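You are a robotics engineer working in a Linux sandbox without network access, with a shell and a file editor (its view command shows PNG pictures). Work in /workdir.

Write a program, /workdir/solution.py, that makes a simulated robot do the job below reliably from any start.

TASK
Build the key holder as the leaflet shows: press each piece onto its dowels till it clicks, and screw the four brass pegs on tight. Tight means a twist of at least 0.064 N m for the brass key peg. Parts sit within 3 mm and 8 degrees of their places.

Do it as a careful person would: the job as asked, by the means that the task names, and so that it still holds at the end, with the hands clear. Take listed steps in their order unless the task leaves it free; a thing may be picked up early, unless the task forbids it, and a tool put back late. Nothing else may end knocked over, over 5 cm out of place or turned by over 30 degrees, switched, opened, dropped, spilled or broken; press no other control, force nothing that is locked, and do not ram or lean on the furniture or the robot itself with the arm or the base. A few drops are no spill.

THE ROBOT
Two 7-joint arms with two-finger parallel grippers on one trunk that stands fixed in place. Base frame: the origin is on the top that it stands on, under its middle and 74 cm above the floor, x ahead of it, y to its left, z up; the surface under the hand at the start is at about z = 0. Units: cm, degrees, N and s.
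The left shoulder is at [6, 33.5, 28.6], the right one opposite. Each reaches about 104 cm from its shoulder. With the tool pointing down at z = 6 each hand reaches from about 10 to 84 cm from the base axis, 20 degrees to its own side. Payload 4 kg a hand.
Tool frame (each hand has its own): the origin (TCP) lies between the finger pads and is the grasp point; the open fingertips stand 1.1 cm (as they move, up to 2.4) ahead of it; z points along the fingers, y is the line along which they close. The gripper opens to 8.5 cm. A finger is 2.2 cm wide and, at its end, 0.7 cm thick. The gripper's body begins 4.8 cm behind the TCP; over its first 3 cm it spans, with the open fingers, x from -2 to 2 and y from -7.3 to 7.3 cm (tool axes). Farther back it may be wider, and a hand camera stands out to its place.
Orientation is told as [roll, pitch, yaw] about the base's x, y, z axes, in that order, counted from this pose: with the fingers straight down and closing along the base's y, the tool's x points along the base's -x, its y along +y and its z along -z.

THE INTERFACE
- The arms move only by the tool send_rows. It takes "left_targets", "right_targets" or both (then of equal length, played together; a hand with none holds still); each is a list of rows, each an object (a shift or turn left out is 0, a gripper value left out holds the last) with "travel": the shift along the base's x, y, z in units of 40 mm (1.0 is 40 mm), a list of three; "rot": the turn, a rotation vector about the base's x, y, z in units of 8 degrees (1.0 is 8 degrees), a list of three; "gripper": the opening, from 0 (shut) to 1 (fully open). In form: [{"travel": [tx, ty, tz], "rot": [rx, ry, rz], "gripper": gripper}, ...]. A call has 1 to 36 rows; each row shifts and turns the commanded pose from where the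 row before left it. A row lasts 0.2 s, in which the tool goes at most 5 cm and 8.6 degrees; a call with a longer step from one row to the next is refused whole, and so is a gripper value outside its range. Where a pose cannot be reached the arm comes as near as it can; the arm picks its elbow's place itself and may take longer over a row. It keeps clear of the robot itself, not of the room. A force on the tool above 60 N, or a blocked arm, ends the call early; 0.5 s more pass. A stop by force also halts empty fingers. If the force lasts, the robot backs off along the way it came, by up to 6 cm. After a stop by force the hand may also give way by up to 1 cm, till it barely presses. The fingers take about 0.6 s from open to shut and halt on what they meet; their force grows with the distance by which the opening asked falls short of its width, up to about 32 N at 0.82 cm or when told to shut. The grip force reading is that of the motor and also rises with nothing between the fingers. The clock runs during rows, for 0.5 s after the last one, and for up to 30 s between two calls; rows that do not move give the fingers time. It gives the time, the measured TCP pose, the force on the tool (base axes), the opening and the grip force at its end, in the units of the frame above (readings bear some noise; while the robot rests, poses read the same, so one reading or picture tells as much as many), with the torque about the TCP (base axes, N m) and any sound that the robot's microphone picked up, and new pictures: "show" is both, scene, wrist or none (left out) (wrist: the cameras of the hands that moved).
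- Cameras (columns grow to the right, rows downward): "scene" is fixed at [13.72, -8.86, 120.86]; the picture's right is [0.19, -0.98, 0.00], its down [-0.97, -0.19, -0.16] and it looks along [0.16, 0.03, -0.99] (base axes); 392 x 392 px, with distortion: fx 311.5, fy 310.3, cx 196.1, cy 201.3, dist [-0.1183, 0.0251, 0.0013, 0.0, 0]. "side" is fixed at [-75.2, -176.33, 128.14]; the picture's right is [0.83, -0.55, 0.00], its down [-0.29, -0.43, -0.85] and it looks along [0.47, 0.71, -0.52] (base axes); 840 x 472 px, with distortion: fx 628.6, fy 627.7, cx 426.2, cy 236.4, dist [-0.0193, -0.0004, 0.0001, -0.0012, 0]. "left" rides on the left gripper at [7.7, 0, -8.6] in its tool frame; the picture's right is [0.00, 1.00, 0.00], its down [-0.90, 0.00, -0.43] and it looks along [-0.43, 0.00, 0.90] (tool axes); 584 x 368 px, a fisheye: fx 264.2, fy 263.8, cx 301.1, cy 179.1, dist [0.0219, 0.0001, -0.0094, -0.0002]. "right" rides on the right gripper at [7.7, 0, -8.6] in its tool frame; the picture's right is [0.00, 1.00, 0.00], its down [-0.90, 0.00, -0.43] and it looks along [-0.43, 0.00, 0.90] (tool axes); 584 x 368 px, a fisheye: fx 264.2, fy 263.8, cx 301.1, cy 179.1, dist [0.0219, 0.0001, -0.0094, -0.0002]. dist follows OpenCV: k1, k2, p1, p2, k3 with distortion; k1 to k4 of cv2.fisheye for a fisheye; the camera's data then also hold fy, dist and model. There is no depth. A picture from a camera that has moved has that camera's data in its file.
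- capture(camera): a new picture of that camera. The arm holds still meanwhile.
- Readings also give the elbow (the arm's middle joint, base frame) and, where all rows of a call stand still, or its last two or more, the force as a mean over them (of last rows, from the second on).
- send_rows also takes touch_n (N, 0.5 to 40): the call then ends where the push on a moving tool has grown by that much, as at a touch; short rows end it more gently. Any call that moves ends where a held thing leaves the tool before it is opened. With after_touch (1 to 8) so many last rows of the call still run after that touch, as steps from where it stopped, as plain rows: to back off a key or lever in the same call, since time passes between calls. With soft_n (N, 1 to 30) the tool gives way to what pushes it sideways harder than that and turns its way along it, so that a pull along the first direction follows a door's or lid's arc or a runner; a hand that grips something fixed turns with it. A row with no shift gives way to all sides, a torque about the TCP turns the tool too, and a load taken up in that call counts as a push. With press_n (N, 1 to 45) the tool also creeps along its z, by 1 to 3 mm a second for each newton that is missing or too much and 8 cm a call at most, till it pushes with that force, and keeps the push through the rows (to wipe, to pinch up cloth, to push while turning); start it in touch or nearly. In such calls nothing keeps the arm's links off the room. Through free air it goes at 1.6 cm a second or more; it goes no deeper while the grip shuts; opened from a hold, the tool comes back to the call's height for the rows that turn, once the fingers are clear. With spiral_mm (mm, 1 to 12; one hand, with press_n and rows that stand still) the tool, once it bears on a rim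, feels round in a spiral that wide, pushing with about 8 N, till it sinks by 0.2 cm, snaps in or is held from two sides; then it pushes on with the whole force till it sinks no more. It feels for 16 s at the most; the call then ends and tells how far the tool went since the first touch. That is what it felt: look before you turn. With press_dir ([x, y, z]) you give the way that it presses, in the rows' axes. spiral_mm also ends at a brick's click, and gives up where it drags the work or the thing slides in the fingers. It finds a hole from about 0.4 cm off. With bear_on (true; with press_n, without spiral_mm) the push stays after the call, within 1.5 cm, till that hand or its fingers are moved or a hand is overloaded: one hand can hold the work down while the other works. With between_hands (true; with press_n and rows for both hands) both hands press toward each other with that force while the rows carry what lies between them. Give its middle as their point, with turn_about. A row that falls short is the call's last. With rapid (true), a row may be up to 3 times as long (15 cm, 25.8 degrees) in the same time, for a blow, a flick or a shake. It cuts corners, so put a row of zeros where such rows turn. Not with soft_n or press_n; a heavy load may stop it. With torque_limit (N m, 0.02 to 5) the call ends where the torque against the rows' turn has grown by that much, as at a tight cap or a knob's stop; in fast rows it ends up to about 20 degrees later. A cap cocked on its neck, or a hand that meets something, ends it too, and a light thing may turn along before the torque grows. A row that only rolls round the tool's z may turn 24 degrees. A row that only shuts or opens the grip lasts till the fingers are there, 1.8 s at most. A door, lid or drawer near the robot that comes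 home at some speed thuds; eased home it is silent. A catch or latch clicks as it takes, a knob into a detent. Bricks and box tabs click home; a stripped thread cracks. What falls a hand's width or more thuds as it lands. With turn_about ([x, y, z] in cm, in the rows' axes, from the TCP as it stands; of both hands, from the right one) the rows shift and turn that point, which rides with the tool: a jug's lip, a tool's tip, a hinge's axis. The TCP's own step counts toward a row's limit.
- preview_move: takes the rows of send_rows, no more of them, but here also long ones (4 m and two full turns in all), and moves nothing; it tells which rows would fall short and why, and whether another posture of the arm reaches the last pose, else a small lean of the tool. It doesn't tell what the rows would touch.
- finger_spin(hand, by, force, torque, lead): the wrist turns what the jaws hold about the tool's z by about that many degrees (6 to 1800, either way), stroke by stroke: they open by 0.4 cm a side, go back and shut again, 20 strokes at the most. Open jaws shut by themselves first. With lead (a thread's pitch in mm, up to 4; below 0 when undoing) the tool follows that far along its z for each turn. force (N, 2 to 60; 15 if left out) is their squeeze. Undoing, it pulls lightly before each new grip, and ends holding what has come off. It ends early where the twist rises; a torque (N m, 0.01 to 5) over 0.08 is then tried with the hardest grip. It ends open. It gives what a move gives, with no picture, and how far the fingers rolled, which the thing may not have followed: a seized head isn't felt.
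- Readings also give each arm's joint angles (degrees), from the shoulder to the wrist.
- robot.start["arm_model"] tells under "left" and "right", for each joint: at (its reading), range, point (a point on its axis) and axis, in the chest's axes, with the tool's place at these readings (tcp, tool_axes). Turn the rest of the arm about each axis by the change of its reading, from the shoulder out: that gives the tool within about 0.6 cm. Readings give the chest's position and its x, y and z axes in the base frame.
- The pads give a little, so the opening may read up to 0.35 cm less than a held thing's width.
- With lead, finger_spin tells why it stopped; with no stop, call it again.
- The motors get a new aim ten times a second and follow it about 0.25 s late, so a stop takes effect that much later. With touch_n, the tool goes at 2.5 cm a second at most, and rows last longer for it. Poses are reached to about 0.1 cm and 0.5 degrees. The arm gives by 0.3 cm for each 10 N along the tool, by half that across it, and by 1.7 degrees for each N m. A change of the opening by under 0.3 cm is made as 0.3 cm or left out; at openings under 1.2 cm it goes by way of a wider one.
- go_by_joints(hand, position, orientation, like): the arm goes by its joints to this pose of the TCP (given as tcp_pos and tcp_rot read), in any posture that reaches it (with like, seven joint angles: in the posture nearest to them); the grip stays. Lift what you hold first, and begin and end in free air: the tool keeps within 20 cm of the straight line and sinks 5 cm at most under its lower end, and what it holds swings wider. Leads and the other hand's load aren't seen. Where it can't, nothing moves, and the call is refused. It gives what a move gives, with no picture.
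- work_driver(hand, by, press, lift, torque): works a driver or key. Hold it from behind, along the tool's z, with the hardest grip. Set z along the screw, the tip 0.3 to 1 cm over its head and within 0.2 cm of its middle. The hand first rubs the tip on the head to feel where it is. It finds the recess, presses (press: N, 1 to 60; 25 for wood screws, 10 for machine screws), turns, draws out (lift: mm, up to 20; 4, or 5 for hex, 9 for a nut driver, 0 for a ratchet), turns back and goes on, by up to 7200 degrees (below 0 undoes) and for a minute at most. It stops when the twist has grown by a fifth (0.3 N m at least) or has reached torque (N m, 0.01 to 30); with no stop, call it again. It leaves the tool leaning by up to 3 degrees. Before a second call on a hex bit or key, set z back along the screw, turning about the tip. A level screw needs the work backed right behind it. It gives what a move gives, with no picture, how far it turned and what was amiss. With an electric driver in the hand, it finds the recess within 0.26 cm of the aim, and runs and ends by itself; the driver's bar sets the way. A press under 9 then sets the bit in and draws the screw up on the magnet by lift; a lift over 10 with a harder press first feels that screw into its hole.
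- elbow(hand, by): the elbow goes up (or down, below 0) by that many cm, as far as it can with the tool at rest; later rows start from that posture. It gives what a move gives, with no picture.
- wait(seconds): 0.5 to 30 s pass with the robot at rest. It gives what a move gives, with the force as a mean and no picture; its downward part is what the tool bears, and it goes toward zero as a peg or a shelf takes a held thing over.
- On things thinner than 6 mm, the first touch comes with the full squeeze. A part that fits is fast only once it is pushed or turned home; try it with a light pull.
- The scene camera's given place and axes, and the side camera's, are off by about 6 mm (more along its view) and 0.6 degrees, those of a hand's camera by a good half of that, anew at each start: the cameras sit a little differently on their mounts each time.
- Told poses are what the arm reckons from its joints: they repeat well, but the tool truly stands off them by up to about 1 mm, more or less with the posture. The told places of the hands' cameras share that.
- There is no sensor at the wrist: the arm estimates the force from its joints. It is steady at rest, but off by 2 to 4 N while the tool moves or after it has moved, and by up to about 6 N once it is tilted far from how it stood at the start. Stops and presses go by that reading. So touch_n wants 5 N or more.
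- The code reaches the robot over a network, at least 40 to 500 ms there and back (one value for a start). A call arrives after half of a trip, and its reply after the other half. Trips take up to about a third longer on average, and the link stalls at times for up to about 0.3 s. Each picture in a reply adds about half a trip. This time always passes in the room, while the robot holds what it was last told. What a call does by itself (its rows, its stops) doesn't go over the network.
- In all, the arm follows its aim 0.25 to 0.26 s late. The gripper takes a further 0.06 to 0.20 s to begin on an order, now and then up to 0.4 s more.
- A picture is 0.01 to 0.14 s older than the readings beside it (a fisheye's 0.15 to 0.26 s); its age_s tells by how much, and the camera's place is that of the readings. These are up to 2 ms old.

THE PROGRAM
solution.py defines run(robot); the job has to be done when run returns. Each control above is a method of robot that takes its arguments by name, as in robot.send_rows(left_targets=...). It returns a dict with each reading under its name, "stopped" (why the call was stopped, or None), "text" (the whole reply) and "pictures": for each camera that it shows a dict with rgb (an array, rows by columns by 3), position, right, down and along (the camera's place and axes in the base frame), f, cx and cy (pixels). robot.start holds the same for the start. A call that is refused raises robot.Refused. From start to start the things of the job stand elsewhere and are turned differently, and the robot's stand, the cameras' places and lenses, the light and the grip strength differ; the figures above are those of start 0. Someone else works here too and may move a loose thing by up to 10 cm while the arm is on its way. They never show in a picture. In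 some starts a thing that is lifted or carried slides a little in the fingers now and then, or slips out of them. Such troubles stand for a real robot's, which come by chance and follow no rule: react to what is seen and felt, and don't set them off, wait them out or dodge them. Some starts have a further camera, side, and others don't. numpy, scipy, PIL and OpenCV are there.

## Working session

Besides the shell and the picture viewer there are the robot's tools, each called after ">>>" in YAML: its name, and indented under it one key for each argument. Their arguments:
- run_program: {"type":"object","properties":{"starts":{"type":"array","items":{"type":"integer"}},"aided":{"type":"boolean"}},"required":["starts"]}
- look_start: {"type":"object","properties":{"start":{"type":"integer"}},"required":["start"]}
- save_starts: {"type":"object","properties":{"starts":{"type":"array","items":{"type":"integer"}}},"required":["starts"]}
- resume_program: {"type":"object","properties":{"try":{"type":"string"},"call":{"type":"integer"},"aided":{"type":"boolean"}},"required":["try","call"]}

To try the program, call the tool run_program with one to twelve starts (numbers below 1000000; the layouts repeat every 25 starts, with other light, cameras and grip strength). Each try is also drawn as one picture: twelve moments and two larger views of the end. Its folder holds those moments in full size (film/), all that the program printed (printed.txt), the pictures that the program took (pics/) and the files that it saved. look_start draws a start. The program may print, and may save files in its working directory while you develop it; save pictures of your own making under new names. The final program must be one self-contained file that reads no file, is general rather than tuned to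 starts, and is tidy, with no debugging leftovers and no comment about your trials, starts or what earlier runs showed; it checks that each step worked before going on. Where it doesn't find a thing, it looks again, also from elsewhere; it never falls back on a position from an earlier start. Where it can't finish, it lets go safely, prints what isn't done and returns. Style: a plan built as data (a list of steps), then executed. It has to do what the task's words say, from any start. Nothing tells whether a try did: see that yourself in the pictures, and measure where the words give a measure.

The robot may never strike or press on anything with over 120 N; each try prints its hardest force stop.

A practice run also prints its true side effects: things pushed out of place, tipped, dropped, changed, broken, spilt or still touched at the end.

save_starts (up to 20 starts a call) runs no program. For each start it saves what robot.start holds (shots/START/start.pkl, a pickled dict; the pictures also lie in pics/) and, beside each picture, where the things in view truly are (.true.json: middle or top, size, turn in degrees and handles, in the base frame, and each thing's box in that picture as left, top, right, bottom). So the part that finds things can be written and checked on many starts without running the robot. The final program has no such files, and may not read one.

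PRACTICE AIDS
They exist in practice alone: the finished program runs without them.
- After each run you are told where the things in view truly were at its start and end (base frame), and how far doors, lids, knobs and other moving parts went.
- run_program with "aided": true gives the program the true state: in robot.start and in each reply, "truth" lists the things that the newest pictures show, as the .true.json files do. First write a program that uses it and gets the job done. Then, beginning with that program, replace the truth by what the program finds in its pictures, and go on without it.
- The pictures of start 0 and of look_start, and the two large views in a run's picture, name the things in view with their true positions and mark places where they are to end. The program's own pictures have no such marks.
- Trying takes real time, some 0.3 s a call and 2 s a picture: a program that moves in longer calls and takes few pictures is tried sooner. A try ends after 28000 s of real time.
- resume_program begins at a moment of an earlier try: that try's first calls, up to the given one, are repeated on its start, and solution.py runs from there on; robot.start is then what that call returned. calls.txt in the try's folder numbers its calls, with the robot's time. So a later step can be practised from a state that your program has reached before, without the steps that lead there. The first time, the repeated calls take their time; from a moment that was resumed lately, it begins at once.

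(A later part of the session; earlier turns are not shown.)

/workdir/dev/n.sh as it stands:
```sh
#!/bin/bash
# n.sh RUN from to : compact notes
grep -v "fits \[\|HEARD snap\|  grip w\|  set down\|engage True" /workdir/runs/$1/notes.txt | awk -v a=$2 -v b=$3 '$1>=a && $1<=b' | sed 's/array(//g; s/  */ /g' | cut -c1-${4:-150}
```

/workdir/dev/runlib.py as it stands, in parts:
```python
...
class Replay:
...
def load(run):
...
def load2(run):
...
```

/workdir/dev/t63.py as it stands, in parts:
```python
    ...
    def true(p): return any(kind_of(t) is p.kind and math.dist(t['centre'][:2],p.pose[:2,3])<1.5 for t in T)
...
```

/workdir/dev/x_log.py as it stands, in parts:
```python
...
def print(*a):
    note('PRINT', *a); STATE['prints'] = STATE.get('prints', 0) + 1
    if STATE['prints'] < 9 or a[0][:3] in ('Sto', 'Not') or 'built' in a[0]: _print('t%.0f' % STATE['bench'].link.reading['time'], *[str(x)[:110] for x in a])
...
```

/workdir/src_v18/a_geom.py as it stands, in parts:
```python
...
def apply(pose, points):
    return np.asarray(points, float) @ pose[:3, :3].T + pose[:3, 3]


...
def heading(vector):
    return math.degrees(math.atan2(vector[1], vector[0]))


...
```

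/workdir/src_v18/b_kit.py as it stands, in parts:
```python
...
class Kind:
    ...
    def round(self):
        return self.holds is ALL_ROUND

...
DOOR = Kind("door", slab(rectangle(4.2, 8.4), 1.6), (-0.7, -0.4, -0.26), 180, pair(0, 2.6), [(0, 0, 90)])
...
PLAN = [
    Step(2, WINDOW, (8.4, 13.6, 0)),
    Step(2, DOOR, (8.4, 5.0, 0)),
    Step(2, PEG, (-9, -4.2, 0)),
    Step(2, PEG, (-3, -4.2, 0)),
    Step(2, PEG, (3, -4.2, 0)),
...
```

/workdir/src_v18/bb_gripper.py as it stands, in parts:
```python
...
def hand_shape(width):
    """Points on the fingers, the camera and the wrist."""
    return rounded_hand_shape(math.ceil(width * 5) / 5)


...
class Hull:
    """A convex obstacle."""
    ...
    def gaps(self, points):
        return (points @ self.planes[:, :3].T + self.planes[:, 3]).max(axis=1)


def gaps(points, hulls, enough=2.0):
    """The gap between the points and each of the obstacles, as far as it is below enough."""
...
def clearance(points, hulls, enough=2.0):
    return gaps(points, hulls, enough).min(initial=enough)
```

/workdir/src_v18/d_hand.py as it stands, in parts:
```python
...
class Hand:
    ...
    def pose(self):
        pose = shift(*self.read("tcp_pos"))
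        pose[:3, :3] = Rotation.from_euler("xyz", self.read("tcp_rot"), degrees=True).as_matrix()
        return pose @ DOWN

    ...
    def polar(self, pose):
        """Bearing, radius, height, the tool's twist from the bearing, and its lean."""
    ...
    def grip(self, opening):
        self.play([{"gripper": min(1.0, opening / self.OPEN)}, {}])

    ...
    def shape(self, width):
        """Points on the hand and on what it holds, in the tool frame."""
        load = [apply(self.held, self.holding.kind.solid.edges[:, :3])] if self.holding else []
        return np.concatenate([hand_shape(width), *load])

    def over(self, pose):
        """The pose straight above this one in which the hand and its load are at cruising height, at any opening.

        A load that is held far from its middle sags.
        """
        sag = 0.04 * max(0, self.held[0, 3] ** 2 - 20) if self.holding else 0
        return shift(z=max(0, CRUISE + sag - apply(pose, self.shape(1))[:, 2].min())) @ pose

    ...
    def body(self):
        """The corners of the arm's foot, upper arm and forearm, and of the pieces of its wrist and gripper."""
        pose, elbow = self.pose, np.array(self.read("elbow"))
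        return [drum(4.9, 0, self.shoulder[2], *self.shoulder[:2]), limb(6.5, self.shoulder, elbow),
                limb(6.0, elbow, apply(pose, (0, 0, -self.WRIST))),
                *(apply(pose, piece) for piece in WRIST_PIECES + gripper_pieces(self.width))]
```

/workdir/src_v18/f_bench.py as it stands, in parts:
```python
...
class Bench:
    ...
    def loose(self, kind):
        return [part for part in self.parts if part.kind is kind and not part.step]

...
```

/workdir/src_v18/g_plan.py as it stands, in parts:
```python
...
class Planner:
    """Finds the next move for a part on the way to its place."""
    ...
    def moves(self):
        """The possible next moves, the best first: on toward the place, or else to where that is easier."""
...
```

```bash
cd /workdir; ls shots/22 shots/22/pics; dev/n.sh 025_start22 0 260 160 | head -30; cd dev; cat > t83.py <<'E'
from runlib import *
for n in range(25):
    st=pickle.load(open(f'../shots/{n}/start.pkl','rb'))
    r=Replay(n); b=Bench(r)
    T={}
    for f in glob.glob(f'../shots/{n}/pics/*.true.json'):
        d=json.load(open(f))
        for t in (d if isinstance(d,list) else d.get('things',[])): T[(t['name'],tuple(t['centre']))]=t
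    near=sorted((round(min(math.dist(c[:2],h.shoulder[:2]) for h in b.hands),1),nm.split()[-1]) for nm,c in T)
    print(n,b.hands[0].shoulder.round(1),b.hands[1].shoulder.round(1),len(T),near[:3])
E
python t83.py
```

```text
shots/22:
pics
start.pkl

shots/22/pics:
000_left.json
000_left.png
000_left.true.json
000_right.json
000_right.png
000_right.true.json
000_scene.json
000_scene.png
000_scene.true.json
000_side.json
000_side.png
000_side.true.json
 36 c24 p9 board [15.51 -4. ] -90.29191319134634 ([-66., -33.]), [67., 44.])) [[-0.09, -0.07, -0.22, 0.07, -0.33, -0.21]), [-0.43, 0.17, 0.46, -0.23, 0.71, 0.4 
 41 c26 p9 PRINT Looking from elsewhere: the right hand finds no free way.
 97 c56 p17 survey 16 [('leaflet', 0)] []
 127 c59 p18 sight window ('0.86', [-0.17, 0.24, -0. ]), '')
 127 c59 p18 take window fit right at [ 34.52 -55.89 0.8 ] r37 t182 l0 w4.20 -> [ 29.07 -12.47 2. ] t132 c-1.7
 143 c67 p19 line_up held [-0.16 0.04 -0. -0. -0. 0.45] miss [ 0.18 -0.01 1.13 -0.26 0.34 -0.66]
 152 c75 p19 lower h0.60 F [-1.0, 0.8, 2.7]
 155 c76 p19 press {'press_n': 14, 'spiral_mm': 2.5} went [-0.01 -0.01 0.68] 0.00 F [-2.2, -0.2, 1.6] ): SANK
 158 c79 p20 seated True 0.92/1.00 [ 0. -0.01 -0. 0. -0. 0.13]
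 158 c80 p20 PREVIEW left hand would fall short: row 4 (row 4: the arm would meet the robot's body; short by 2.3 cm and 6.0 degrees; no clear posture reaches th
 158 c81 p20 PREVIEW left hand would fall short: row 4, 5 (row 4: the arm would meet the robot's body; short by 3.1 cm and 6.0 degrees; no clear posture reaches
 158 c82 p20 PREVIEW left hand would fall short: row 5 (row 5: the arm would meet the robot's body; short by 2.1 cm and 6.0 degrees; no clear posture reaches th
 158 c83 p20 PREVIEW left hand would fall short: row 4 (row 4: the arm would meet the robot's body; short by 2.3 cm and 6.0 degrees; no clear posture reaches th
 158 c84 p20 PREVIEW left hand would fall short: row 4, 5 (row 4: the arm would meet the robot's body; short by 3.1 cm and 6.0 degrees; no clear posture reaches
 158 c85 p20 PREVIEW left hand would fall short: row 5 (row 5: the arm would meet the robot's body; short by 2.1 cm and 6.0 degrees; no clear posture reaches th
 158 c86 p20 PREVIEW left hand would fall short: row 4 (row 4: the arm would meet the robot's body; short by 2.3 cm and 6.0 degrees; no clear posture reaches th
 158 c87 p20 PREVIEW left hand would fall short: row 4, 5 (row 4: the arm would meet the robot's body; short by 3.1 cm and 6.0 degrees; no clear posture reaches
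 158 c88 p20 PREVIEW left hand would fall short: row 5 (row 5: the arm would meet the robot's body; short by 2.1 cm and 6.0 degrees; no clear posture reaches th
 158 c89 p20 PREVIEW left hand would fall short: row 4 (row 4: the arm would meet the robot's body; short by 2.3 cm and 6.0 degrees; no clear posture reaches th
 158 c90 p20 PREVIEW left hand would fall short: row 4, 5 (row 4: the arm would meet the robot's body; short by 3.1 cm and 6.0 degrees; no clear posture reaches
 158 c91 p20 PREVIEW left hand would fall short: row 5 (row 5: the arm would meet the robot's body; short by 2.1 cm and 6.0 degrees; no clear posture reaches th
 158 c92 p20 PREVIEW left hand would fall short: row 4 (row 4: the arm would meet the robot's body; short by 2.3 cm and 6.0 degrees; no clear posture reaches th
 158 c93 p20 PREVIEW left hand would fall short: row 4, 5 (row 4: the arm would meet the robot's body; short by 3.1 cm and 6.0 degrees; no clear posture reaches
 158 c94 p20 PREVIEW left hand would fall short: row 5 (row 5: the arm would meet the robot's body; short by 2.1 cm and 6.0 degrees; no clear posture reaches th
 158 c94 p20 PRINT Trying again, as no hand can get at the door.
 158 c94 p20 search door
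 182 c99 p21 found 0.56 [ 6.98 41.64 0.8 ] 0
 187 c102 p21 PREVIEW left hand would fall short: row 7 (row 7: the arm would meet the robot's body; short by 2.0 cm and 12.0 degrees; no clear posture reaches 
 187 c103 p21 PREVIEW left hand would fall short: row 6, 7, 8 (row 6: the arm would meet the robot's body; short by 0.7 cm and 5.0 degrees; no clear posture rea
 187 c104 p21 PREVIEW left hand would fall short: row 8 (row 8: the arm would meet the robot's body; short by 1.9 cm and 11.0 degrees; no clear posture reaches 
0 [ 6.  33.  28.6] [  6.  -33.   28.6] 16 [(12.8, 'cheese'), (14.9, 'mortar'), (17.2, 'pot')]
1 [ 6.  33.  28.6] [  6.  -33.   28.6] 16 [(10.7, 'pot'), (16.6, 'peg'), (17.6, 'stove')]
2 [ 6.  33.  28.6] [  6.  -33.   28.6] 16 [(9.4, 'peg'), (16.8, 'shelf'), (19.0, 'peg')]
3 [ 6.  33.  28.6] [  6.  -33.   28.6] 16 [(8.2, 'sieve'), (9.5, 'cheese'), (13.4, 'shelf')]
4 [ 6.  33.  28.6] [  6.  -33.   28.6] 16 [(15.6, 'jar'), (15.7, 'shelf'), (17.6, 'window')]
5 [ 6.  33.  28.6] [  6.  -33.   28.6] 16 [(21.4, 'shelf'), (29.0, 'peg'), (29.6, 'jar')]
6 [ 6.  33.  28.6] [  6.  -33.   28.6] 16 [(11.3, 'peg'), (18.0, 'stove'), (20.5, 'cheese')]
7 [ 6.  33.  28.6] [  6.  -33.   28.6] 16 [(18.4, 'window'), (19.2, 'shelf'), (24.1, 'ledge')]
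8 [ 6.  33.  28.6] [  6.  -33.   28.6] 16 [(12.8, 'pot'), (16.8, 'peg'), (19.5, 'peg')]
9 [ 6.  33.  28.6] [  6.  -33.   28.6] 16 [(11.5, 'window'), (12.6, 'stove'), (13.7, 'pot')]
10 [ 6.  33.  28.6] [  6.  -33.   28.6] 16 [(17.2, 'sieve'), (20.6, 'window'), (22.8, 'cheese')]
11 [ 6.  33.  28.6] [  6.  -33.   28.6] 16 [(10.2, 'mortar'), (12.4, 'jar'), (15.9, 'sieve')]
12 [ 6.  33.  28.6] [  6.  -33.   28.6] 16 [(12.3, 'peg'), (15.3, 'peg'), (15.8, 'stove')]
13 [ 6.  33.  28.6] [  6.  -33.   28.6] 16 [(12.6, 'peg'), (13.1, 'shelf'), (13.2, 'peg')]
14 [ 6.  33.  28.6] [  6.  -33.   28.6] 16 [(13.2, 'shelf'), (15.8, 'pestle'), (16.4, 'peg')]
15 [ 6.  33.  28.6] [  6.  -33.   28.6] 16 [(11.6, 'peg'), (13.8, 'shelf'), (15.2, 'cheese')]
16 [ 6.  33.  28.6] [  6.  -33.   28.6] 16 [(17.9, 'peg'), (20.0, 'pestle'), (21.9, 'cheese')]
17 [ 6.  33.  28.6] [  6.  -33.   28.6] 16 [(12.8, 'peg'), (14.9, 'pot'), (15.2, 'sieve')]
18 [ 6.  33.  28.6] [  6.  -33.   28.6] 16 [(13.5, 'jar'), (16.8, 'mortar'), (22.8, 'cheese')]
19 [ 6.  33.  28.6] [  6.  -33.   28.6] 16 [(12.6, 'cheese'), (16.1, 'shelf'), (23.1, 'peg')]
20 [ 6.  33.  28.6] [  6.  -33.   28.6] 16 [(19.7, 'mortar'), (20.6, 'pot'), (22.3, 'ledge')]
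21 [ 6.  33.  28.6] [  6.  -33.   28.6] 16 [(10.1, 'peg'), (18.0, 'mortar'), (18.3, 'door')]
22 [ 6.  33.  28.6] [  6.  -33.   28.6] 16 [(8.6, 'door'), (16.7, 'peg'), (18.2, 'shelf')]
23 [ 6.  33.  28.6] [  6.  -33.   28.6] 16 [(15.2, 'cheese'), (15.5, 'mortar'), (16.4, 'sieve')]
24 [ 6.  33.  28.6] [  6.  -33.   28.6] 16 [(13.8, 'pot'), (18.5, 'stove'), (19.6, 'pestle')]
```

```bash
cd /workdir/dev; python - <<'E'
import cv2,glob,numpy as np
fs=sorted(glob.glob('../shots/22/pics/*.png')); print(fs)
ims=[cv2.imread(f) for f in fs if 'scene' in f or 'side' in f]
ims=[cv2.resize(i,None,fx=700/i.shape[0],fy=700/i.shape[0],interpolation=cv2.INTER_CUBIC) for i in ims]
cv2.imwrite('../pics/m.png',np.hstack(ims))
E
```

```text
['../shots/22/pics/000_left.png', '../shots/22/pics/000_right.png', '../shots/22/pics/000_scene.png', '../shots/22/pics/000_side.png']
```

View /workdir/pics/m.png

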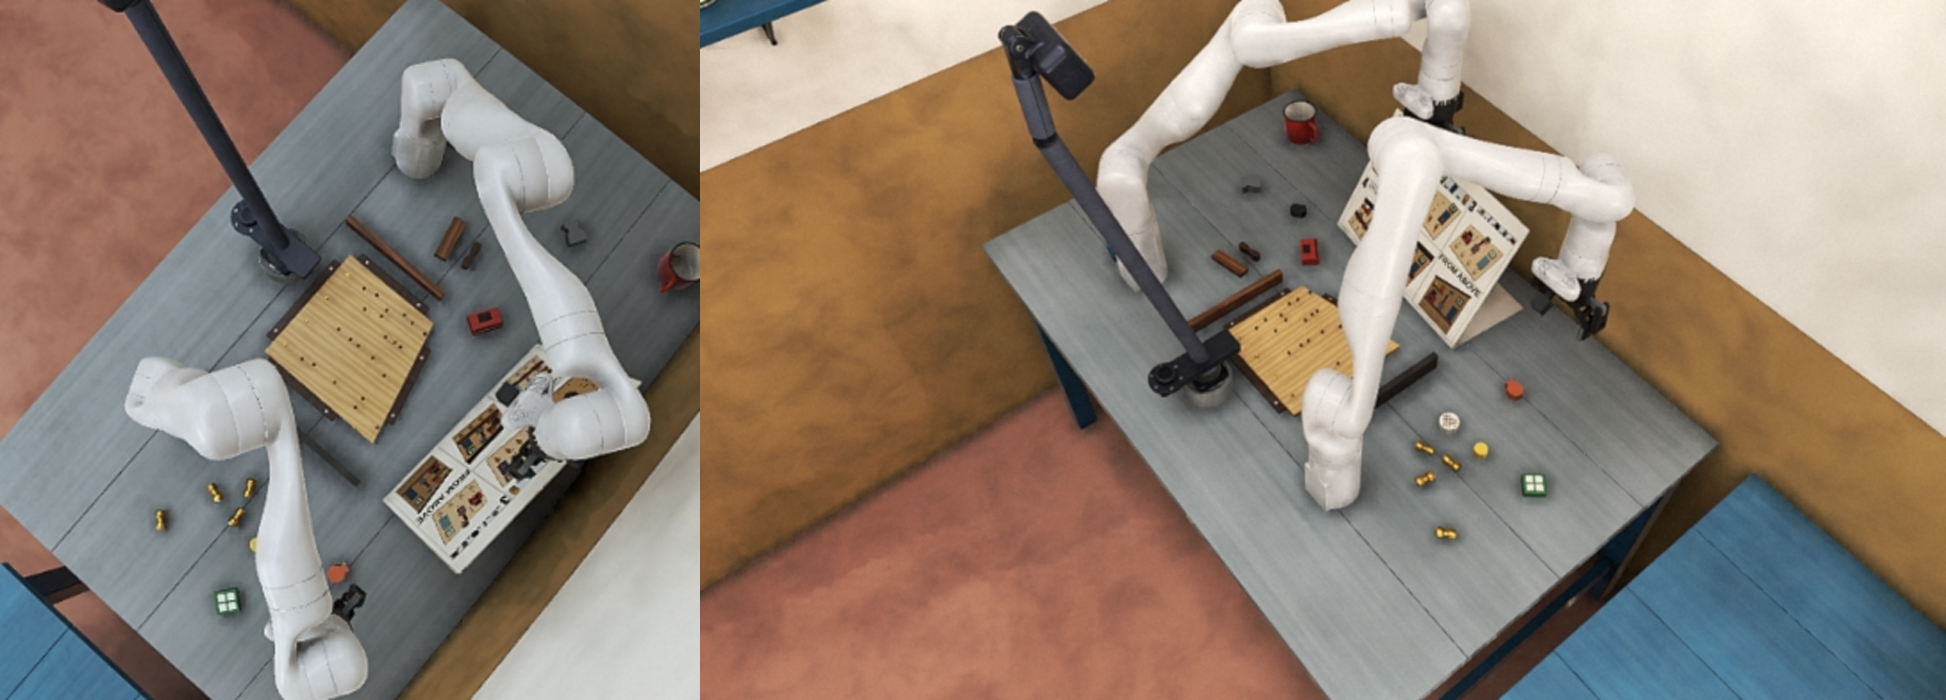

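```bash
cd /workdir/dev; cat > t84.py <<'E'
from runlib import *
b,L,view=load2('025_start22'); view(19)
b.parts[-1].step=PLAN[0]
p=b.loose(DOOR)[0]; print(p.pose[:3,3],heading(p.pose[:3,1]))
h=b.hands[0]; foot=[Hull(h.body()[0])]
for m in islice(Planner(b,p,PLAN[1]).moves(),40):
    P=p.pose@m.grip
    pts=apply(P,hand_shape(m.opening)); k=foot[0].gaps(pts).argmin()
    print(m.aim,'c%.1f'%m.cost,m.hand.polar(P).round(0),'off',m.grip[:3,3].round(1),'open %.1f'%m.opening,'gap %.1f'%clearance(pts,foot,9),hand_shape(m.opening)[k].round(1),'over %.1f'%clearance(apply(h.over(P),hand_shape(m.opening)),foot,9))
C=pickle.load(open('../runs/025_start22/calls.pkl','rb'))
for c in C[79:82]: print(len(c[2]['left_targets']),c[3]['text'])
E
OMP_NUM_THREADS=1 python t84.py | uniq -f2 | cut -c1-420
```

```text
[ 6.594 41.485  0.8  ] -8.786823329819896
set down c17.1 [ 60.   9.   2. 291.  48.  19.] off [-0.   4.   1.7] open 5.3 gap 0.0 [ 0.8 -4.   0.6] over 0.0
set down c18.1 [ 60.   9.   2. 291.  48.  19.] off [-0.   4.   1.7] open 5.3 gap 0.0 [ 0.8 -4.   0.6] over 0.0
set down c18.3 [ 60.   9.   2. 291.  48.  19.] off [-0.   4.   1.7] open 5.3 gap 0.0 [ 0.8 -4.   0.6] over 0.0
set down c19.1 [ 60.   9.   2. 291.  48.  19.] off [-0.   4.   1.7] open 5.3 gap 0.0 [ 0.8 -4.   0.6] over 0.0
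set down c23.1 [109.  10.   3.  62. -37.  20.] off [-0.  -3.8  1.8] open 6.4 gap 0.0 [1.1 4.  1.7] over 0.0
set down c23.2 [109.  10.   3.  62. -37.  20.] off [-0.  -3.8  1.8] open 6.4 gap 0.0 [1.1 4.  1.7] over 0.0
set down c23.8 [109.  10.   3.  62. -37.  20.] off [-0.  -3.8  1.8] open 6.4 gap 0.0 [1.1 4.  1.7] over 0.0
set down c24.3 [109.  10.   3.  62. -37.  20.] off [-0.  -3.8  1.8] open 6.4 gap 0.0 [1.1 4.  1.7] over 0.0
set down c24.4 [111.  10.   2.  61. -45.  25.] off [-0.  -4.   1.7] open 6.4 gap 0.0 [1.1 4.  1.7] over 0.0
set down c25.4 [111.  10.   2.  61. -45.  25.] off [-0.  -4.   1.7] open 6.4 gap 0.0 [1.1 4.  1.7] over 0.0
set down c25.5 [111.  10.   2.  61. -45.  25.] off [-0.  -4.   1.7] open 6.4 gap 0.0 [1.1 4.  1.7] over 0.0
set down c25.6 [111.  10.   2.  61. -45.  25.] off [-0.  -4.   1.7] open 6.4 gap 0.0 [1.1 4.  1.7] over 0.0
set down c26.5 [111.  10.   2.  61. -45.  25.] off [-0.  -4.   1.7] open 6.4 gap 0.0 [1.1 4.  1.7] over 0.0
set down c17.4 [ 60.   9.   2. 291.  48.  19.] off [-0.   4.   1.7] open 5.3 gap 0.0 [ 0.8 -4.   0.6] over 0.0
set down c19.8 [ 60.   9.   2. 291.  48.  19.] off [-0.   4.   1.7] open 5.3 gap 0.0 [ 0.8 -4.   0.6] over 0.0
set down c18.5 [ 60.   9.   2. 291.  48.  19.] off [-0.   4.   1.7] open 5.3 gap 0.0 [ 0.8 -4.   0.6] over 0.0
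set down c25.6 [109.  10.   3.  62. -37.  20.] off [-0.  -3.8  1.8] open 6.4 gap 0.0 [1.1 4.  1.7] over 0.0
set down c24.7 [111.  10.   2.  61. -45.  25.] off [-0.  -4.   1.7] open 6.4 gap 0.0 [1.1 4.  1.7] over 0.0
set down c25.9 [109.  10.   3.  62. -37.  20.] off [-0.  -3.8  1.8] open 6.4 gap 0.0 [1.1 4.  1.7] over 0.0
set down c24.6 [109.  10.   3.  62. -37.  20.] off [-0.  -3.8  1.8] open 6.4 gap 0.0 [1.1 4.  1.7] over 0.0
set down c27.1 [111.  10.   2.  61. -45.  25.] off [-0.  -4.   1.7] open 6.4 gap 0.0 [1.1 4.  1.7] over 0.0
set down c25.8 [111.  10.   2.  61. -45.  25.] off [-0.  -4.   1.7] open 6.4 gap 0.0 [1.1 4.  1.7] over 0.0
set down c25.7 [109.  10.   3.  62. -37.  20.] off [-0.  -3.8  1.8] open 6.4 gap 0.0 [1.1 4.  1.7] over 0.0
4 left hand would fall short: row 4 (row 4: the arm would meet the robot's body; short by 2.3 cm and 6.0 degrees; no clear posture reaches the last pose from here)
5 left hand would fall short: row 4, 5 (row 4: the arm would meet the robot's body; short by 3.1 cm and 6.0 degrees; no clear posture reaches the last pose from here)
5 left hand would fall short: row 5 (row 5: the arm would meet the robot's body; short by 2.1 cm and 6.0 degrees; no clear posture reaches the last pose from here)
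```

```bash
cd /workdir; wc -l src/*.py; cat src/g_plan.py
```

```text
   185 src/a_geom.py
   108 src/b_kit.py
    93 src/bb_gripper.py
   264 src/c_view.py
   229 src/d_hand.py
    92 src/e_room.py
   241 src/ee_parts.py
   323 src/f_bench.py
   237 src/g_plan.py
   180 src/h_take.py
   212 src/i_fit.py
    81 src/j_run.py
  2245 total


# ---------------------------------------------------------------------------------------------
# Choosing a grip, and where to take a part with it
# ---------------------------------------------------------------------------------------------

SLACK = 0.6                         # by how much the fingers open to let go among neighbours
LEANS = (0, 12, -12, 22, -22, 32, -32, 42, 52)


@dataclass(eq=False)
class Move:
    """One hand takes a part as it rests, and brings it to the target."""
    hand: Hand
    grip: np.ndarray                # the tool's pose in the part's frame
    width: float
    opening: float
    cost: float
    aim: str = None                 # "fit", "set down", "hand over" or "put away"
    target: np.ndarray = None
    swing: int = 0                  # how far the hand can turn clockwise at the target


def pinch(part, centre, yaw, lean, low):
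    """The tool's pose and opening for a grip round this point, with the fingertips at the height low.

    A lean above zero tips the hand away from its camera.
    """
    frame = shift(*centre) @ turn(z=yaw)
    outline = apply(inverse(frame) @ part.pose, part.kind.solid.edges[:, :3])
    across = outline[(np.abs(outline[:, 0]) < 1.15) & (outline[:, 2] > low - centre[2]), 1]
    width = np.ptp(across)
    sine, cosine, rise = abs(math.sin(math.radians(lean))), math.cos(math.radians(lean)), max(0.3, centre[2] - low)
    wide = min(rise * cosine / max(sine, 1e-6), (2.2 - rise * sine) / cosine)
    side = -1 if lean < 0 else 1
    corner = shift(side * (wide - rise * sine / cosine) / 2, (across.min() + across.max()) / 2, low - centre[2])
    return frame @ corner @ DOWN @ turn(y=lean) @ shift(1.1 * side, 0, -fingertip(width)), width


def holds(part, spare):
    """The middle, the yaw and the drawback of each way to hold a part; spare ones don't serve to fit it."""
    kind, pose, size = part.kind, part.pose, part.kind.solid.size
    flat = abs(pose[2, 2]) > 0.5
    if kind is PEG and not flat:
        return [(apply(pose, (0, 0, 0.85)), heading(pose[:3, 2]), 0)]
    ways = [(apply(pose, (x, y, 0)), heading(pose[:3, 0]) + angle, 0.3 * abs(x)) for x, y, angle in kind.holds if flat]
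    if spare and not (flat and kind.round):
        for along, across in permutations(np.argsort(np.abs(pose[2, :3]))[:2]):
            reach = min(3.1, size[along] / 2 - 1.1)
            ways += [(pose[:3, 3] + offset * pose[:3, along], heading(pose[:3, along]), 1.2 * flat + 0.2 * abs(offset))
                     for offset in ((0, -reach, reach) if reach > 1.5 else (0,)) if size[across] < 7]
    return ways


def grips(part, leans, lows=None, spare=True):
    """Ways to grip a part: the tool's pose in its frame, the width and the drawback."""
    rest = part.settled if part.askew else part
    if lows is None:
        lows = max(0.25, rest.pose[2, 3] - 0.9) + np.array((0, 0.3, 0.6) if part.askew else (0,))
    for (centre, yaw, drawback), flip, lean, low in product(holds(rest, spare), (0, 180), leans, lows):
        pose, width = pinch(rest, centre, yaw + flip, lean, low)
        bite = rest.corners[:, 2].max() - low
        unseen = max(0, apply(inverse(pose), rest.corners)[:, 0].max() - CAMERA[0] - 1.5)
        yield inverse(rest.pose) @ pose, width, drawback + unseen + 3 * max(0, 1.2 - bite) + 0.3 * abs(bite - 1.5)


def last_resorts(part):
    """Grips for a part in a tight place: along or across any of its axes, also off its middle or by its top alone."""
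    middle, axes, top = part.pose[:3, 3], part.pose[:3, :3].T, part.corners[:, 2].max()
    lows = np.arange(top - 0.7, max(0.25, part.corners[:, 2].min() + 0.2, top - 2.3), -0.5)
    yaws = {round(heading(axis) / 3) * 3 % 90 for axis in axes if abs(axis[2]) < 0.8}
    for yaw, quarter in product(range(0, 90, 15) if part.kind.round and abs(axes[2, 2]) > 0.8 else yaws, range(0, 360, 90)):
        frame = shift(*middle[:2]) @ turn(z=yaw + quarter)
        x, y, z = apply(inverse(frame) @ part.pose, part.kind.solid.edges[:, :3]).T
        reach = max(0.7, np.ptp(x) / 2 - 0.4)
        for offset, low in product(np.linspace(-reach, reach, max(5, 2 * round(reach / 0.8) + 1)), lows):
            between = y[(np.abs(x - offset) < 1.15) & (z > low)]
            for lean in (0, 20, -20) if len(between) and 1 < np.ptp(between) < 7 else ():
                pose, width = pinch(part, apply(frame, (offset, 0, middle[2])), yaw + quarter, lean, low)
                yield inverse(part.pose) @ pose, width, abs(offset) + 2 * max(0, 1.5 - top + low)


def tipped(part, grip):
    """The part as it rests after a quarter turn about the line of the fingers."""
    pose = part.settled.pose
    return Part(part.kind, turn(*90 * (pose @ grip)[:3, 1]) @ pose).settled


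def tipping_grips(part):
    """Grips that tip a part toward upright, with the fingers clear of the table before and after."""
    for grip, width, drawback in grips(part, (-20, -26, -32)):
        after = tipped(part, grip).pose
        if after[2, 2] > part.settled.pose[2, 2] + 0.7 and after[2, 3] < 2.5:
            lowest = apply(after @ grip, (-1.1, 0, fingertip(width)))[2], apply(after @ grip, (1.1, 0, fingertip(width)))[2]
            yield inverse(after) @ shift(z=max(0, 0.3 - min(lowest))) @ after @ grip, width, drawback


def taking_over(kind, grip):
    """The other hand's grip on a long part, toward its other end and a quarter turn farther round, and its width."""
    along, across, toward = np.round(grip[:3, :3].T)
    outward, inward = -along * np.sign(along @ grip[:3, 3]), across * (-1 if across[2] > 0 else 1)
    depth, width = np.abs([inward, toward]) @ kind.solid.size
    other = shift(*2.3 * outward + (min(2.0, depth - 0.3) - depth / 2 - fingertip(width)) * inward)
    other[:3, :3] = np.c_[outward, np.cross(inward, outward), inward]
    return other, width


class Planner:
    """Finds the next move for a part on the way to its place."""

    def __init__(self, bench, part, step):
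        self.bench, self.part, self.step = bench, part, step
        self.hulls = {hand: bench.obstacles(hand, part, parked=True) + bench.pins for hand in bench.hands}
        self.known = {}

    def cost(self, hand, pose, opening, room, extra=()):
        """How awkward and how tight it is to come down to a pose; infinite without this much room."""
        key = (hand, opening, room, len(extra), np.round(pose, 2).tobytes())
            cost = self.bench.strain(hand, pose)
            if cost < math.inf:
                cost = max(cost, self.bench.strain(hand, shift(z=CRUISE) @ pose) - 1)
                points = apply(pose, hand_shape(opening))
                gap = clearance(points, self.hulls[hand])
                free = gap >= room and points[:, 2].min() > 0.15 and clearance(points, extra) > 0.1
                free = free and all(clearance(points + (0, 0, z), self.hulls[hand]) >= room for z in (3, CRUISE))
                cost += 3 * sum(other is hand and alike(pose, shunned) for other, shunned in self.bench.shunned)
                cost = cost + max(0, 2 - gap / (2 * room)) if free else math.inf
            self.known[key] = cost

    def picks(self, part, ways, margins=(2.2, 1.1), room=0.3):
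        """The ways to take a part with these grips, the best first. A hand that is there already is preferred."""
        moves, itself = [], [Hull(part.corners)]
        for (grip, width, drawback), hand in product(ways, self.bench.hands):
            pose = part.pose @ grip
            cost, margin = min((self.cost(hand, pose, width + margin, room, itself) + 2.2 - margin, margin) for margin in margins)
            if cost < math.inf:
                moves.append(Move(hand, grip, width, width + margin, cost + drawback - 2 * (part is self.part and alike(pose, hand.pose))))
        return sorted(moves, key=lambda move: move.cost)

    def fittings(self, part):
        """Moves that take a standing part straight to its place.

        The hand needs room to swing there: to screw a peg on, or to try the window the other way round.
        """
        kind, pitch = part.kind, part.kind.period or 15
        lows = [1.9] if kind is PEG else np.arange(max(0.35, kind.height - 2.25), kind.height - 0.6, 0.3)
        seats = [self.bench.board @ self.step.seat @ turn(z=-angle) for angle in range(0, 360, pitch)]
        if any(Part(kind, seats[0]).overlaps(other) for other in self.bench.loose(kind) if other is not self.part):
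            return []
        moves = []
        for move in self.picks(part, grips(part, [0], lows, spare=False)):
            costs = [self.cost(move.hand, seat @ move.grip, move.width + SLACK + 0.4 * (kind is PEG), 0.12) for seat in seats]
            for swing, drawback in {WINDOW: [(90, 0)], PEG: [(120, 0), (60, 2), (30, 4)]}.get(kind, [(0, 0)]):
                worst = np.max([np.roll(costs, -count) for count in range(swing // pitch + 1)], axis=0)
                if worst.min() < math.inf:
                    moves.append(replace(move, aim="fit", cost=move.cost + worst.min() + drawback, target=seats[worst.argmin()], swing=swing))
        return sorted(moves, key=lambda move: move.cost)

    @cached_property
    def spots(self):
        """Free places on the table from which the part can be fitted, each with its drawback."""
        bench, seat = self.bench, self.bench.board @ self.step.seat
        cells = apply(bench.board, raised(grid(*(np.arange(low + 10, high - 9, 3.0) for low, high in zip(*bench.table))), 0.6))
        fitters = [hand for hand in bench.hands if 25.5 < hand.polar(seat)[1] < 71]
        spots = []
        for cell in cells:
            stretch = min(abs(math.dist(cell[:2], hand.shoulder[:2]) - 44) for hand in fitters or bench.hands)
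            gap = clearance(cell[None], self.hulls[bench.hands[0]], 9.0)
            if stretch < 20 and gap > 3.5:
                cramped = 0.15 * max(0, stretch - 8) + 0.4 * (9 - gap) + 0.25 * max(0, 16 - cell[0])
                spots.append((0.03 * math.dist(cell, self.part.pose[:3, 3]) + cramped, cell[:2]))
        spread = []
        for cost, spot in sorted(spots, key=lambda entry: entry[0]):
            if all(math.dist(spot, other) > 7 for _, other in spread):
                spread.append((cost, spot))
        return spread[:24]

    def settings(self, move, rest):
        """Ways to set the gripped part down so that it rests like this one, the best first."""
        level = shift(*-rest.pose[:2, 3]) @ rest.pose
        options = [(drawback, shift(*spot) @ turn(z=yaw) @ level) for drawback, spot in self.spots for yaw in range(0, 360, 30)]
        rated = [(drawback + self.bench.strain(move.hand, target @ move.grip), drawback, target) for drawback, target in options]
        for strain, drawback, target in sorted(rated, key=lambda entry: entry[0]):
            if strain < math.inf and clearance(apply(target, rest.kind.solid.edges[:, :3]), self.hulls[move.hand], 3.0) > 2.2:
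                cost = self.cost(move.hand, target @ move.grip, move.width + 1.6, 0.5)
                if cost < math.inf:
                    yield replace(move, aim="set down", cost=move.cost + drawback + cost, target=target)

    def showings(self, giver, grip):
        """The poses in which a long part can be held out to the other hand, the best first."""
        kind, taker = self.part.kind, self.bench.other(giver)
        other, width = taking_over(kind, grip)
        slant = levelled(np.eye(4), -unit(grip[:3, 2] + other[:3, 2]))
        poses = [shift(x, y, 10.5) @ turn(z=yaw) @ slant for x, y, yaw in grid(range(20, 51, 6), range(-20, 21, 10), range(0, 360, 20))]
        rated = [(self.bench.strain(giver, pose @ grip) + self.bench.strain(taker, pose @ other), pose) for pose in poses]
        for strain, pose in sorted(rated, key=lambda entry: entry[0]):
            if strain < math.inf and clearance(apply(pose, kind.solid.edges[:, :3]), self.hulls[giver]) >= 2:
                stances = [(hand, pose @ hold @ shift(z=z)) for hand, hold in ((giver, grip), (taker, other)) for z in (0, -5)]
                if all(self.bench.strain(hand, stance) < math.inf and
                       clearance(apply(stance, hand_shape(width + 3)), self.hulls[hand]) >= 2 for hand, stance in stances):
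                    yield pose

    def raisings(self, part):
        """Moves that bring a part a quarter turn nearer to upright; long ones go from hand to hand for that."""
        if part.kind.solid.size.max() > 8 and part.settled.pose[2, 3] < 3:
            for move in self.picks(part, grips(part, [0])):
                if move.grip[:3, 3] @ move.grip[:3, 0] > 3 and all(
                        next(self.showings(move.hand, turn(y=angle) @ move.grip), None) is not None for angle in (0, 180)):
                    yield replace(move, aim="hand over")
        else:
            for move in self.picks(part, tipping_grips(part)):
                settings = islice(self.settings(move, tipped(part, move.grip)), 12)
                yield from islice((each for each in settings if next(self.advances(Part(part.kind, each.target)), None)), 2)

    def advances(self, part):
        return self.raisings(part) if not part.upright else iter(() if part.askew else self.fittings(part))

    def moves(self):
        """The possible next moves, the best first: on toward the place, or else to where that is easier."""
        part = self.part
        direct = list(islice(self.advances(part), 4))
        bearable = 5.5 if part.upright else 13
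        yield from (move for move in direct if move.cost < bearable)
        awkward = [(move.cost, move) for move in direct if move.cost >= bearable]
        rest = part.settled if part.askew else part
        shifts = [shifting for move in self.picks(part, grips(part, LEANS))[:5] for shifting in islice(self.settings(move, rest), 8)]
        for shifting in sorted(shifts, key=lambda move: move.cost):
            following = next(self.advances(Part(part.kind, shifting.target)), None)
            if following and following.cost + 2 < min((move.cost for move in direct), default=math.inf):
                if following.cost < bearable:
                    yield shifting
                else:
                    awkward.append((following.cost + 2 + shifting.cost / 4, shifting))
        yield from (move for _, move in sorted(awkward, key=lambda entry: entry[0]))
        yield from (replace(move, aim="put away") for move in self.picks(part, last_resorts(part), (1.2, 0.6), 0.05))
```

```bash
cd /workdir; cat src/h_take.py src/j_run.py
```

```text
# ---------------------------------------------------------------------------------------------
# Taking a part, setting it down and handing it over
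# ---------------------------------------------------------------------------------------------

def mesh_angle(view, pose):
    """By how much the sieve's wires are turned from the pose's axes."""
    points = grid(*[np.linspace(-1.3, 1.3, 45)] * 2)
    lightness = sample(view.tints[..., 0], view.project(apply(pose, raised(points, SIEVE.height / 2)))[None])[0]
    window = np.maximum(0, 1 - (points ** 2).sum(axis=1) / 1.3 ** 2)
    ripple = window * (lightness - np.average(lightness, weights=window))
    waves = circle(2 * math.pi / MESH_PITCH, corners=360)[:180]
    power = np.abs(np.exp(1j * waves @ points.T) @ ripple) ** 2
    return wrap((power[:90] + power[90:]).argmax(), 90)


def upside_down(view, part):
    """Whether the picture shows holes in the face taken for the part's top, or none in its underside."""
    kind, facing = part.kind, unit(apply(inverse(part.pose), view.eye))[2]

    def lightness(points, percent):
        pixels = view.project(apply(part.pose, raised(points, math.copysign(kind.height / 2, facing))))
        return np.percentile(sample(view.tints[..., 0], pixels), percent) if view.shows(pixels).all() else math.nan

    holes, percent = (kind.holes + [(y, x) for x, y in kind.holes], 0) if kind is WINDOW else (kind.holes, 15)
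    darker = np.array([lightness(circle(0.12, *hole, 8), 50) - lightness(circle(0.55, *hole, 16), percent) for hole in holes])
    return abs(facing) > 0.4 and np.isfinite(darker).any() and (darker < -0.2).any() == (facing > 0)


def examine(bench, view, part):
    """What a close picture shows of a part: at its place as it should rest, or else any way up, or else round about."""
    kind, mask = part.kind, bench.bare_top(view)
    seen = fit_part(view, kind, part.place, 1.5, mask)
    if BOARD.contains(apply(inverse(bench.board), seen.pose[:3, 3] * (1, 1, 0) + UP)):
        seen.score = 0.0
    if part.fallen or seen.score < SURE + 0.15:
        odd = fit_fallen(view, kind, part.pose, 2.5, mask, bench.ground())
        seen = surest([seen, replace(odd, score=odd.score - (0.08 if part.fallen else 0.18)), *detect(view, kind, mask)])
    if part.fallen and part.score > seen.score:
        still = rate(view, kind, refine(view, [(kind.solid, np.eye(4))], part.pose, (0.1, 0.1, 0.05, 1, 1, 1)), mask, True)
        if still.score > max(0.3, seen.score - 0.1):
            seen = replace(still, score=(still.score + part.score) / 2)
    seen.fallen |= part.fallen
    if seen.fallen and kind is not PEG:
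        if seen.pose[:3, 2] @ part.pose[:3, 2] < 0:
            seen.pose = seen.pose @ turn(y=180)
        if upside_down(view, seen):
            seen.pose = seen.pose @ turn(y=180)
    if seen.fallen and seen.upright and not seen.askew:
        seen = fit_part(view, kind, seen.place, 0.6, mask)
    if kind is SIEVE and not seen.fallen:
        seen.pose = spun(seen.pose, mesh_angle(view, seen.pose))
    return seen


def sight(bench, hand, part):
    """Takes a close look at a loose part, and gives it as it is now, or None if it has gone."""
    view = bench.look(hand)
    bench.lose(part)
    bench.blank(view, part.kind)
    seen = examine(bench, view, part)
    if seen.score < SURE - 0.05 or distance(seen.pose, part.pose) > 3:
        print(f"The {part.kind.name} is not where it was.")
        bench.doubted.append(part)
    if seen.score < SURE - 0.05:
        return None
    bench.parts.append(seen)
    return seen


def approach(bench, step):
    """Brings a hand over a part for this step; gives the part, and a move that close looks bear out."""
    seen, agreed = None, 0
    for _ in range(8):
        if missing(step.kind, bench.parts):
            search(bench, step.kind)
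        parts = sorted(bench.loose(step.kind), key=lambda part: (
            part is not bench.parts[-1], not part.upright, distance(part.pose, bench.board @ step.seat)))
        for part, move in ((part, move) for part in parts for move in islice(Planner(bench, part, step).moves(), 8)):
            lookout = move.hand.over(part.pose @ move.grip)
            if part is seen and alike(lookout, move.hand.pose):
                return part, move
            with suppress(NoWay):
                bench.go(move.hand, lookout, move.opening)
                break
            bench.shunned.append((move.hand, lookout))
        else:
            bench.lose(parts[0])
            bench.doubted.append(parts[0])
            raise Setback(f"no hand can get at the {step.kind.name}")
        if part is seen and agreed >= 2:
            return part, move
        earlier, seen = seen, sight(bench, move.hand, part)
        agreed = agreed + 1 if part is earlier and seen and cdist(seen.corners, part.corners).min(axis=1).max() < 0.4 else 0
    raise Setback(f"the {step.kind.name} is not to be made out")


def close_on(hand, part, grip, width):
    """Shuts the fingers, which centre the part between them and square it."""
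    pose = part.pose
    hand.grip(0)
    if hand.width < 0.5 or abs(hand.width - width + 0.05) > (1.0 if part.fallen else 0.35):
        hand.release(max(1.0, width + 1 - hand.width))
        part.fallen = True
        raise Setback(f"the fingers did not get the {part.kind.name} as meant")
    hand.holding = part
    hand.held = nudged(inverse(grip), difference(inverse(hand.pose) @ pose, inverse(grip)) * (1, 0, 1, 0, 1, 0))


def take(part, move):
    hand, pose = move.hand, part.pose @ move.grip
    hand.move(hand.over(pose), opening=move.opening, rest=3)
    if hand.move(pose, 1.0, touch_n=8)["stopped"]:
        raise Setback(f"the fingers met something by the {part.kind.name}")
    hand.settle(pose, 0.08, 0.6)
    close_on(hand, part, move.grip, move.width)


def set_down(bench, hand, target):
    part, pose = hand.holding, target @ inverse(hand.held)
    bench.go(hand, hand.over(pose))
    early = hand.move(shift(z=0.9) @ pose, 1.0, touch_n=8)["stopped"]
    if early and not part.fallen:
        part.fallen = True
        raise Setback(f"something is in the way of the {part.kind.name}")
    if early or not hand.move(shift(z=-0.8) @ pose, 0.15, touch_n=5)["stopped"]:
        part.fallen = True
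    hand.release(1.6)
    part.pose = target
    hand.rise()


def put_away(bench, hand, step):
    """Sets the held part down on the side that is farthest from the hand: on a free spot, or else straight below."""
    part, grip = hand.holding, inverse(hand.held)
    rest = Part(part.kind, DOWN @ hand.held).settled
    rest.pose[2, 3] += max(0, 0.25 - apply(rest.pose @ grip, hand_shape(hand.width))[:, 2].min())
    for move in sorted(islice(Planner(bench, part, step).settings(Move(hand, grip, hand.width, 0, 0), rest), 16), key=lambda move: move.cost):
        with suppress(NoWay):
            bench.shunned.append((hand, move.target @ grip))
            return set_down(bench, hand, move.target)
    part.fallen = True
    hand.move(shift(z=-apply(hand.pose, hand.shape(hand.width))[:, 2].min()) @ hand.pose, 0.4, touch_n=6)
    hand.release(SLACK)
    hand.rise()


def hand_over(bench, part, step, giver):
    """The other hand takes a long part a quarter turn farther round, and sets it down."""
    taker = bench.other(giver)
    for _ in range(2):
        grip, width = taking_over(part.kind, inverse(giver.held))
        for pose in islice(Planner(bench, part, step).showings(giver, inverse(giver.held)), 6):
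            with suppress(NoWay):
                bench.go(giver, pose @ inverse(giver.held))
                bench.travel(taker, part.pose @ grip @ shift(z=-5), width + 3)
                break
        else:
            raise Setback("the hands cannot meet")
        view = bench.look(taker)
        fit = refit(view, part, giver.pose[:3, :3])
        if fit.support > 0.4:
            part.pose = fit.pose
        if not upside_down(view, part):
            break
        giver.held = giver.held @ turn(y=180)
    else:
        raise Setback(f"the {part.kind.name} shows holes on both sides")
    pose = part.pose @ grip
    taker.move(pose @ shift(z=-4))
    if taker.move(pose, 1.0, touch_n=8)["stopped"]:
        taker.move(pose @ shift(z=-5))
        raise Setback(f"the fingers met the {part.kind.name} too early")
    taker.settle(pose, 0.08, 0.6)
    close_on(taker, part, grip, width)
    giver.release(2.0)
    giver.move(giver.pose @ shift(z=-5), 1.5)
    part.pose = taker.pose @ taker.held
    put_away(bench, taker, step)


# ---------------------------------------------------------------------------------------------
# Carrying out the plan
# ---------------------------------------------------------------------------------------------

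ATTEMPTS = 30


def advance(bench, step):
    """Makes one move with a part for this step; says whether the part is now fitted."""
    part, move = approach(bench, step)
    poses = [pose @ move.grip for pose in (part.pose, move.target) if pose is not None]
    try:
        take(part, move)
        if distance(part.pose, bench.board @ step.seat) < 0.7 and part.upright and not comes_off(bench, move.hand):
            print(f"The {step.kind.name} is fast on its seat already.")
            part.pose, part.step = bench.board @ step.seat, step
            move.hand.release(SLACK)
        elif move.aim == "hand over":
            hand_over(bench, part, step, move.hand)
        elif move.aim == "put away":
            put_away(bench, move.hand, step)
        elif move.aim == "set down":
            set_down(bench, move.hand, move.target)
        else:
            attach(bench, move, step)
    except Setback:
        part.score = 0.0
        bench.shunned += [(move.hand, pose) for pose in poses]
        raise
    return part.step is not None


def recover(bench, step):
    """Leaves both hands empty and clear of the work."""
    for hand in bench.hands:
        if hand.holding and hand.width < 0.5:
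            hand.holding.fallen = True
            bench.lose(hand.holding)
            hand.holding = None
        hand.rise()
        if hand.holding:
            put_away(bench, hand, step)


def carry_out(bench, step):
    bench.shunned.clear()
    for _ in range(ATTEMPTS):
        try:
            recover(bench, step)
            if advance(bench, step):
                return
        except (Setback, ValueError) as setback:
            print(f"Trying again, as {setback}.")
    raise Impasse(f"the {step.kind.name} could not be fitted")


def stand_clear(bench, step):
    """Sets down what is still held, and takes both hands away from the work."""
    for _ in range(3):
        with suppress(Setback):
            recover(bench, step)
            for hand in bench.hands:
                bench.make_way(hand, apply(bench.board, raised(BOARD.outline)))
            return


def run(robot):
    bench, left = Bench(robot), list(PLAN)
    try:
        get_bearings(bench)
        survey(bench)
        for step in PLAN:
            carry_out(bench, step)
            left.remove(step)
    except (Impasse, Setback) as reason:
        print(f"Stopping, as {reason}.")
    if bench.table is not None:
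        stand_clear(bench, (left or PLAN)[0])
    print("Not done: " + ", ".join(step.kind.name for step in left) + "." if left else "The key holder is built.")
```

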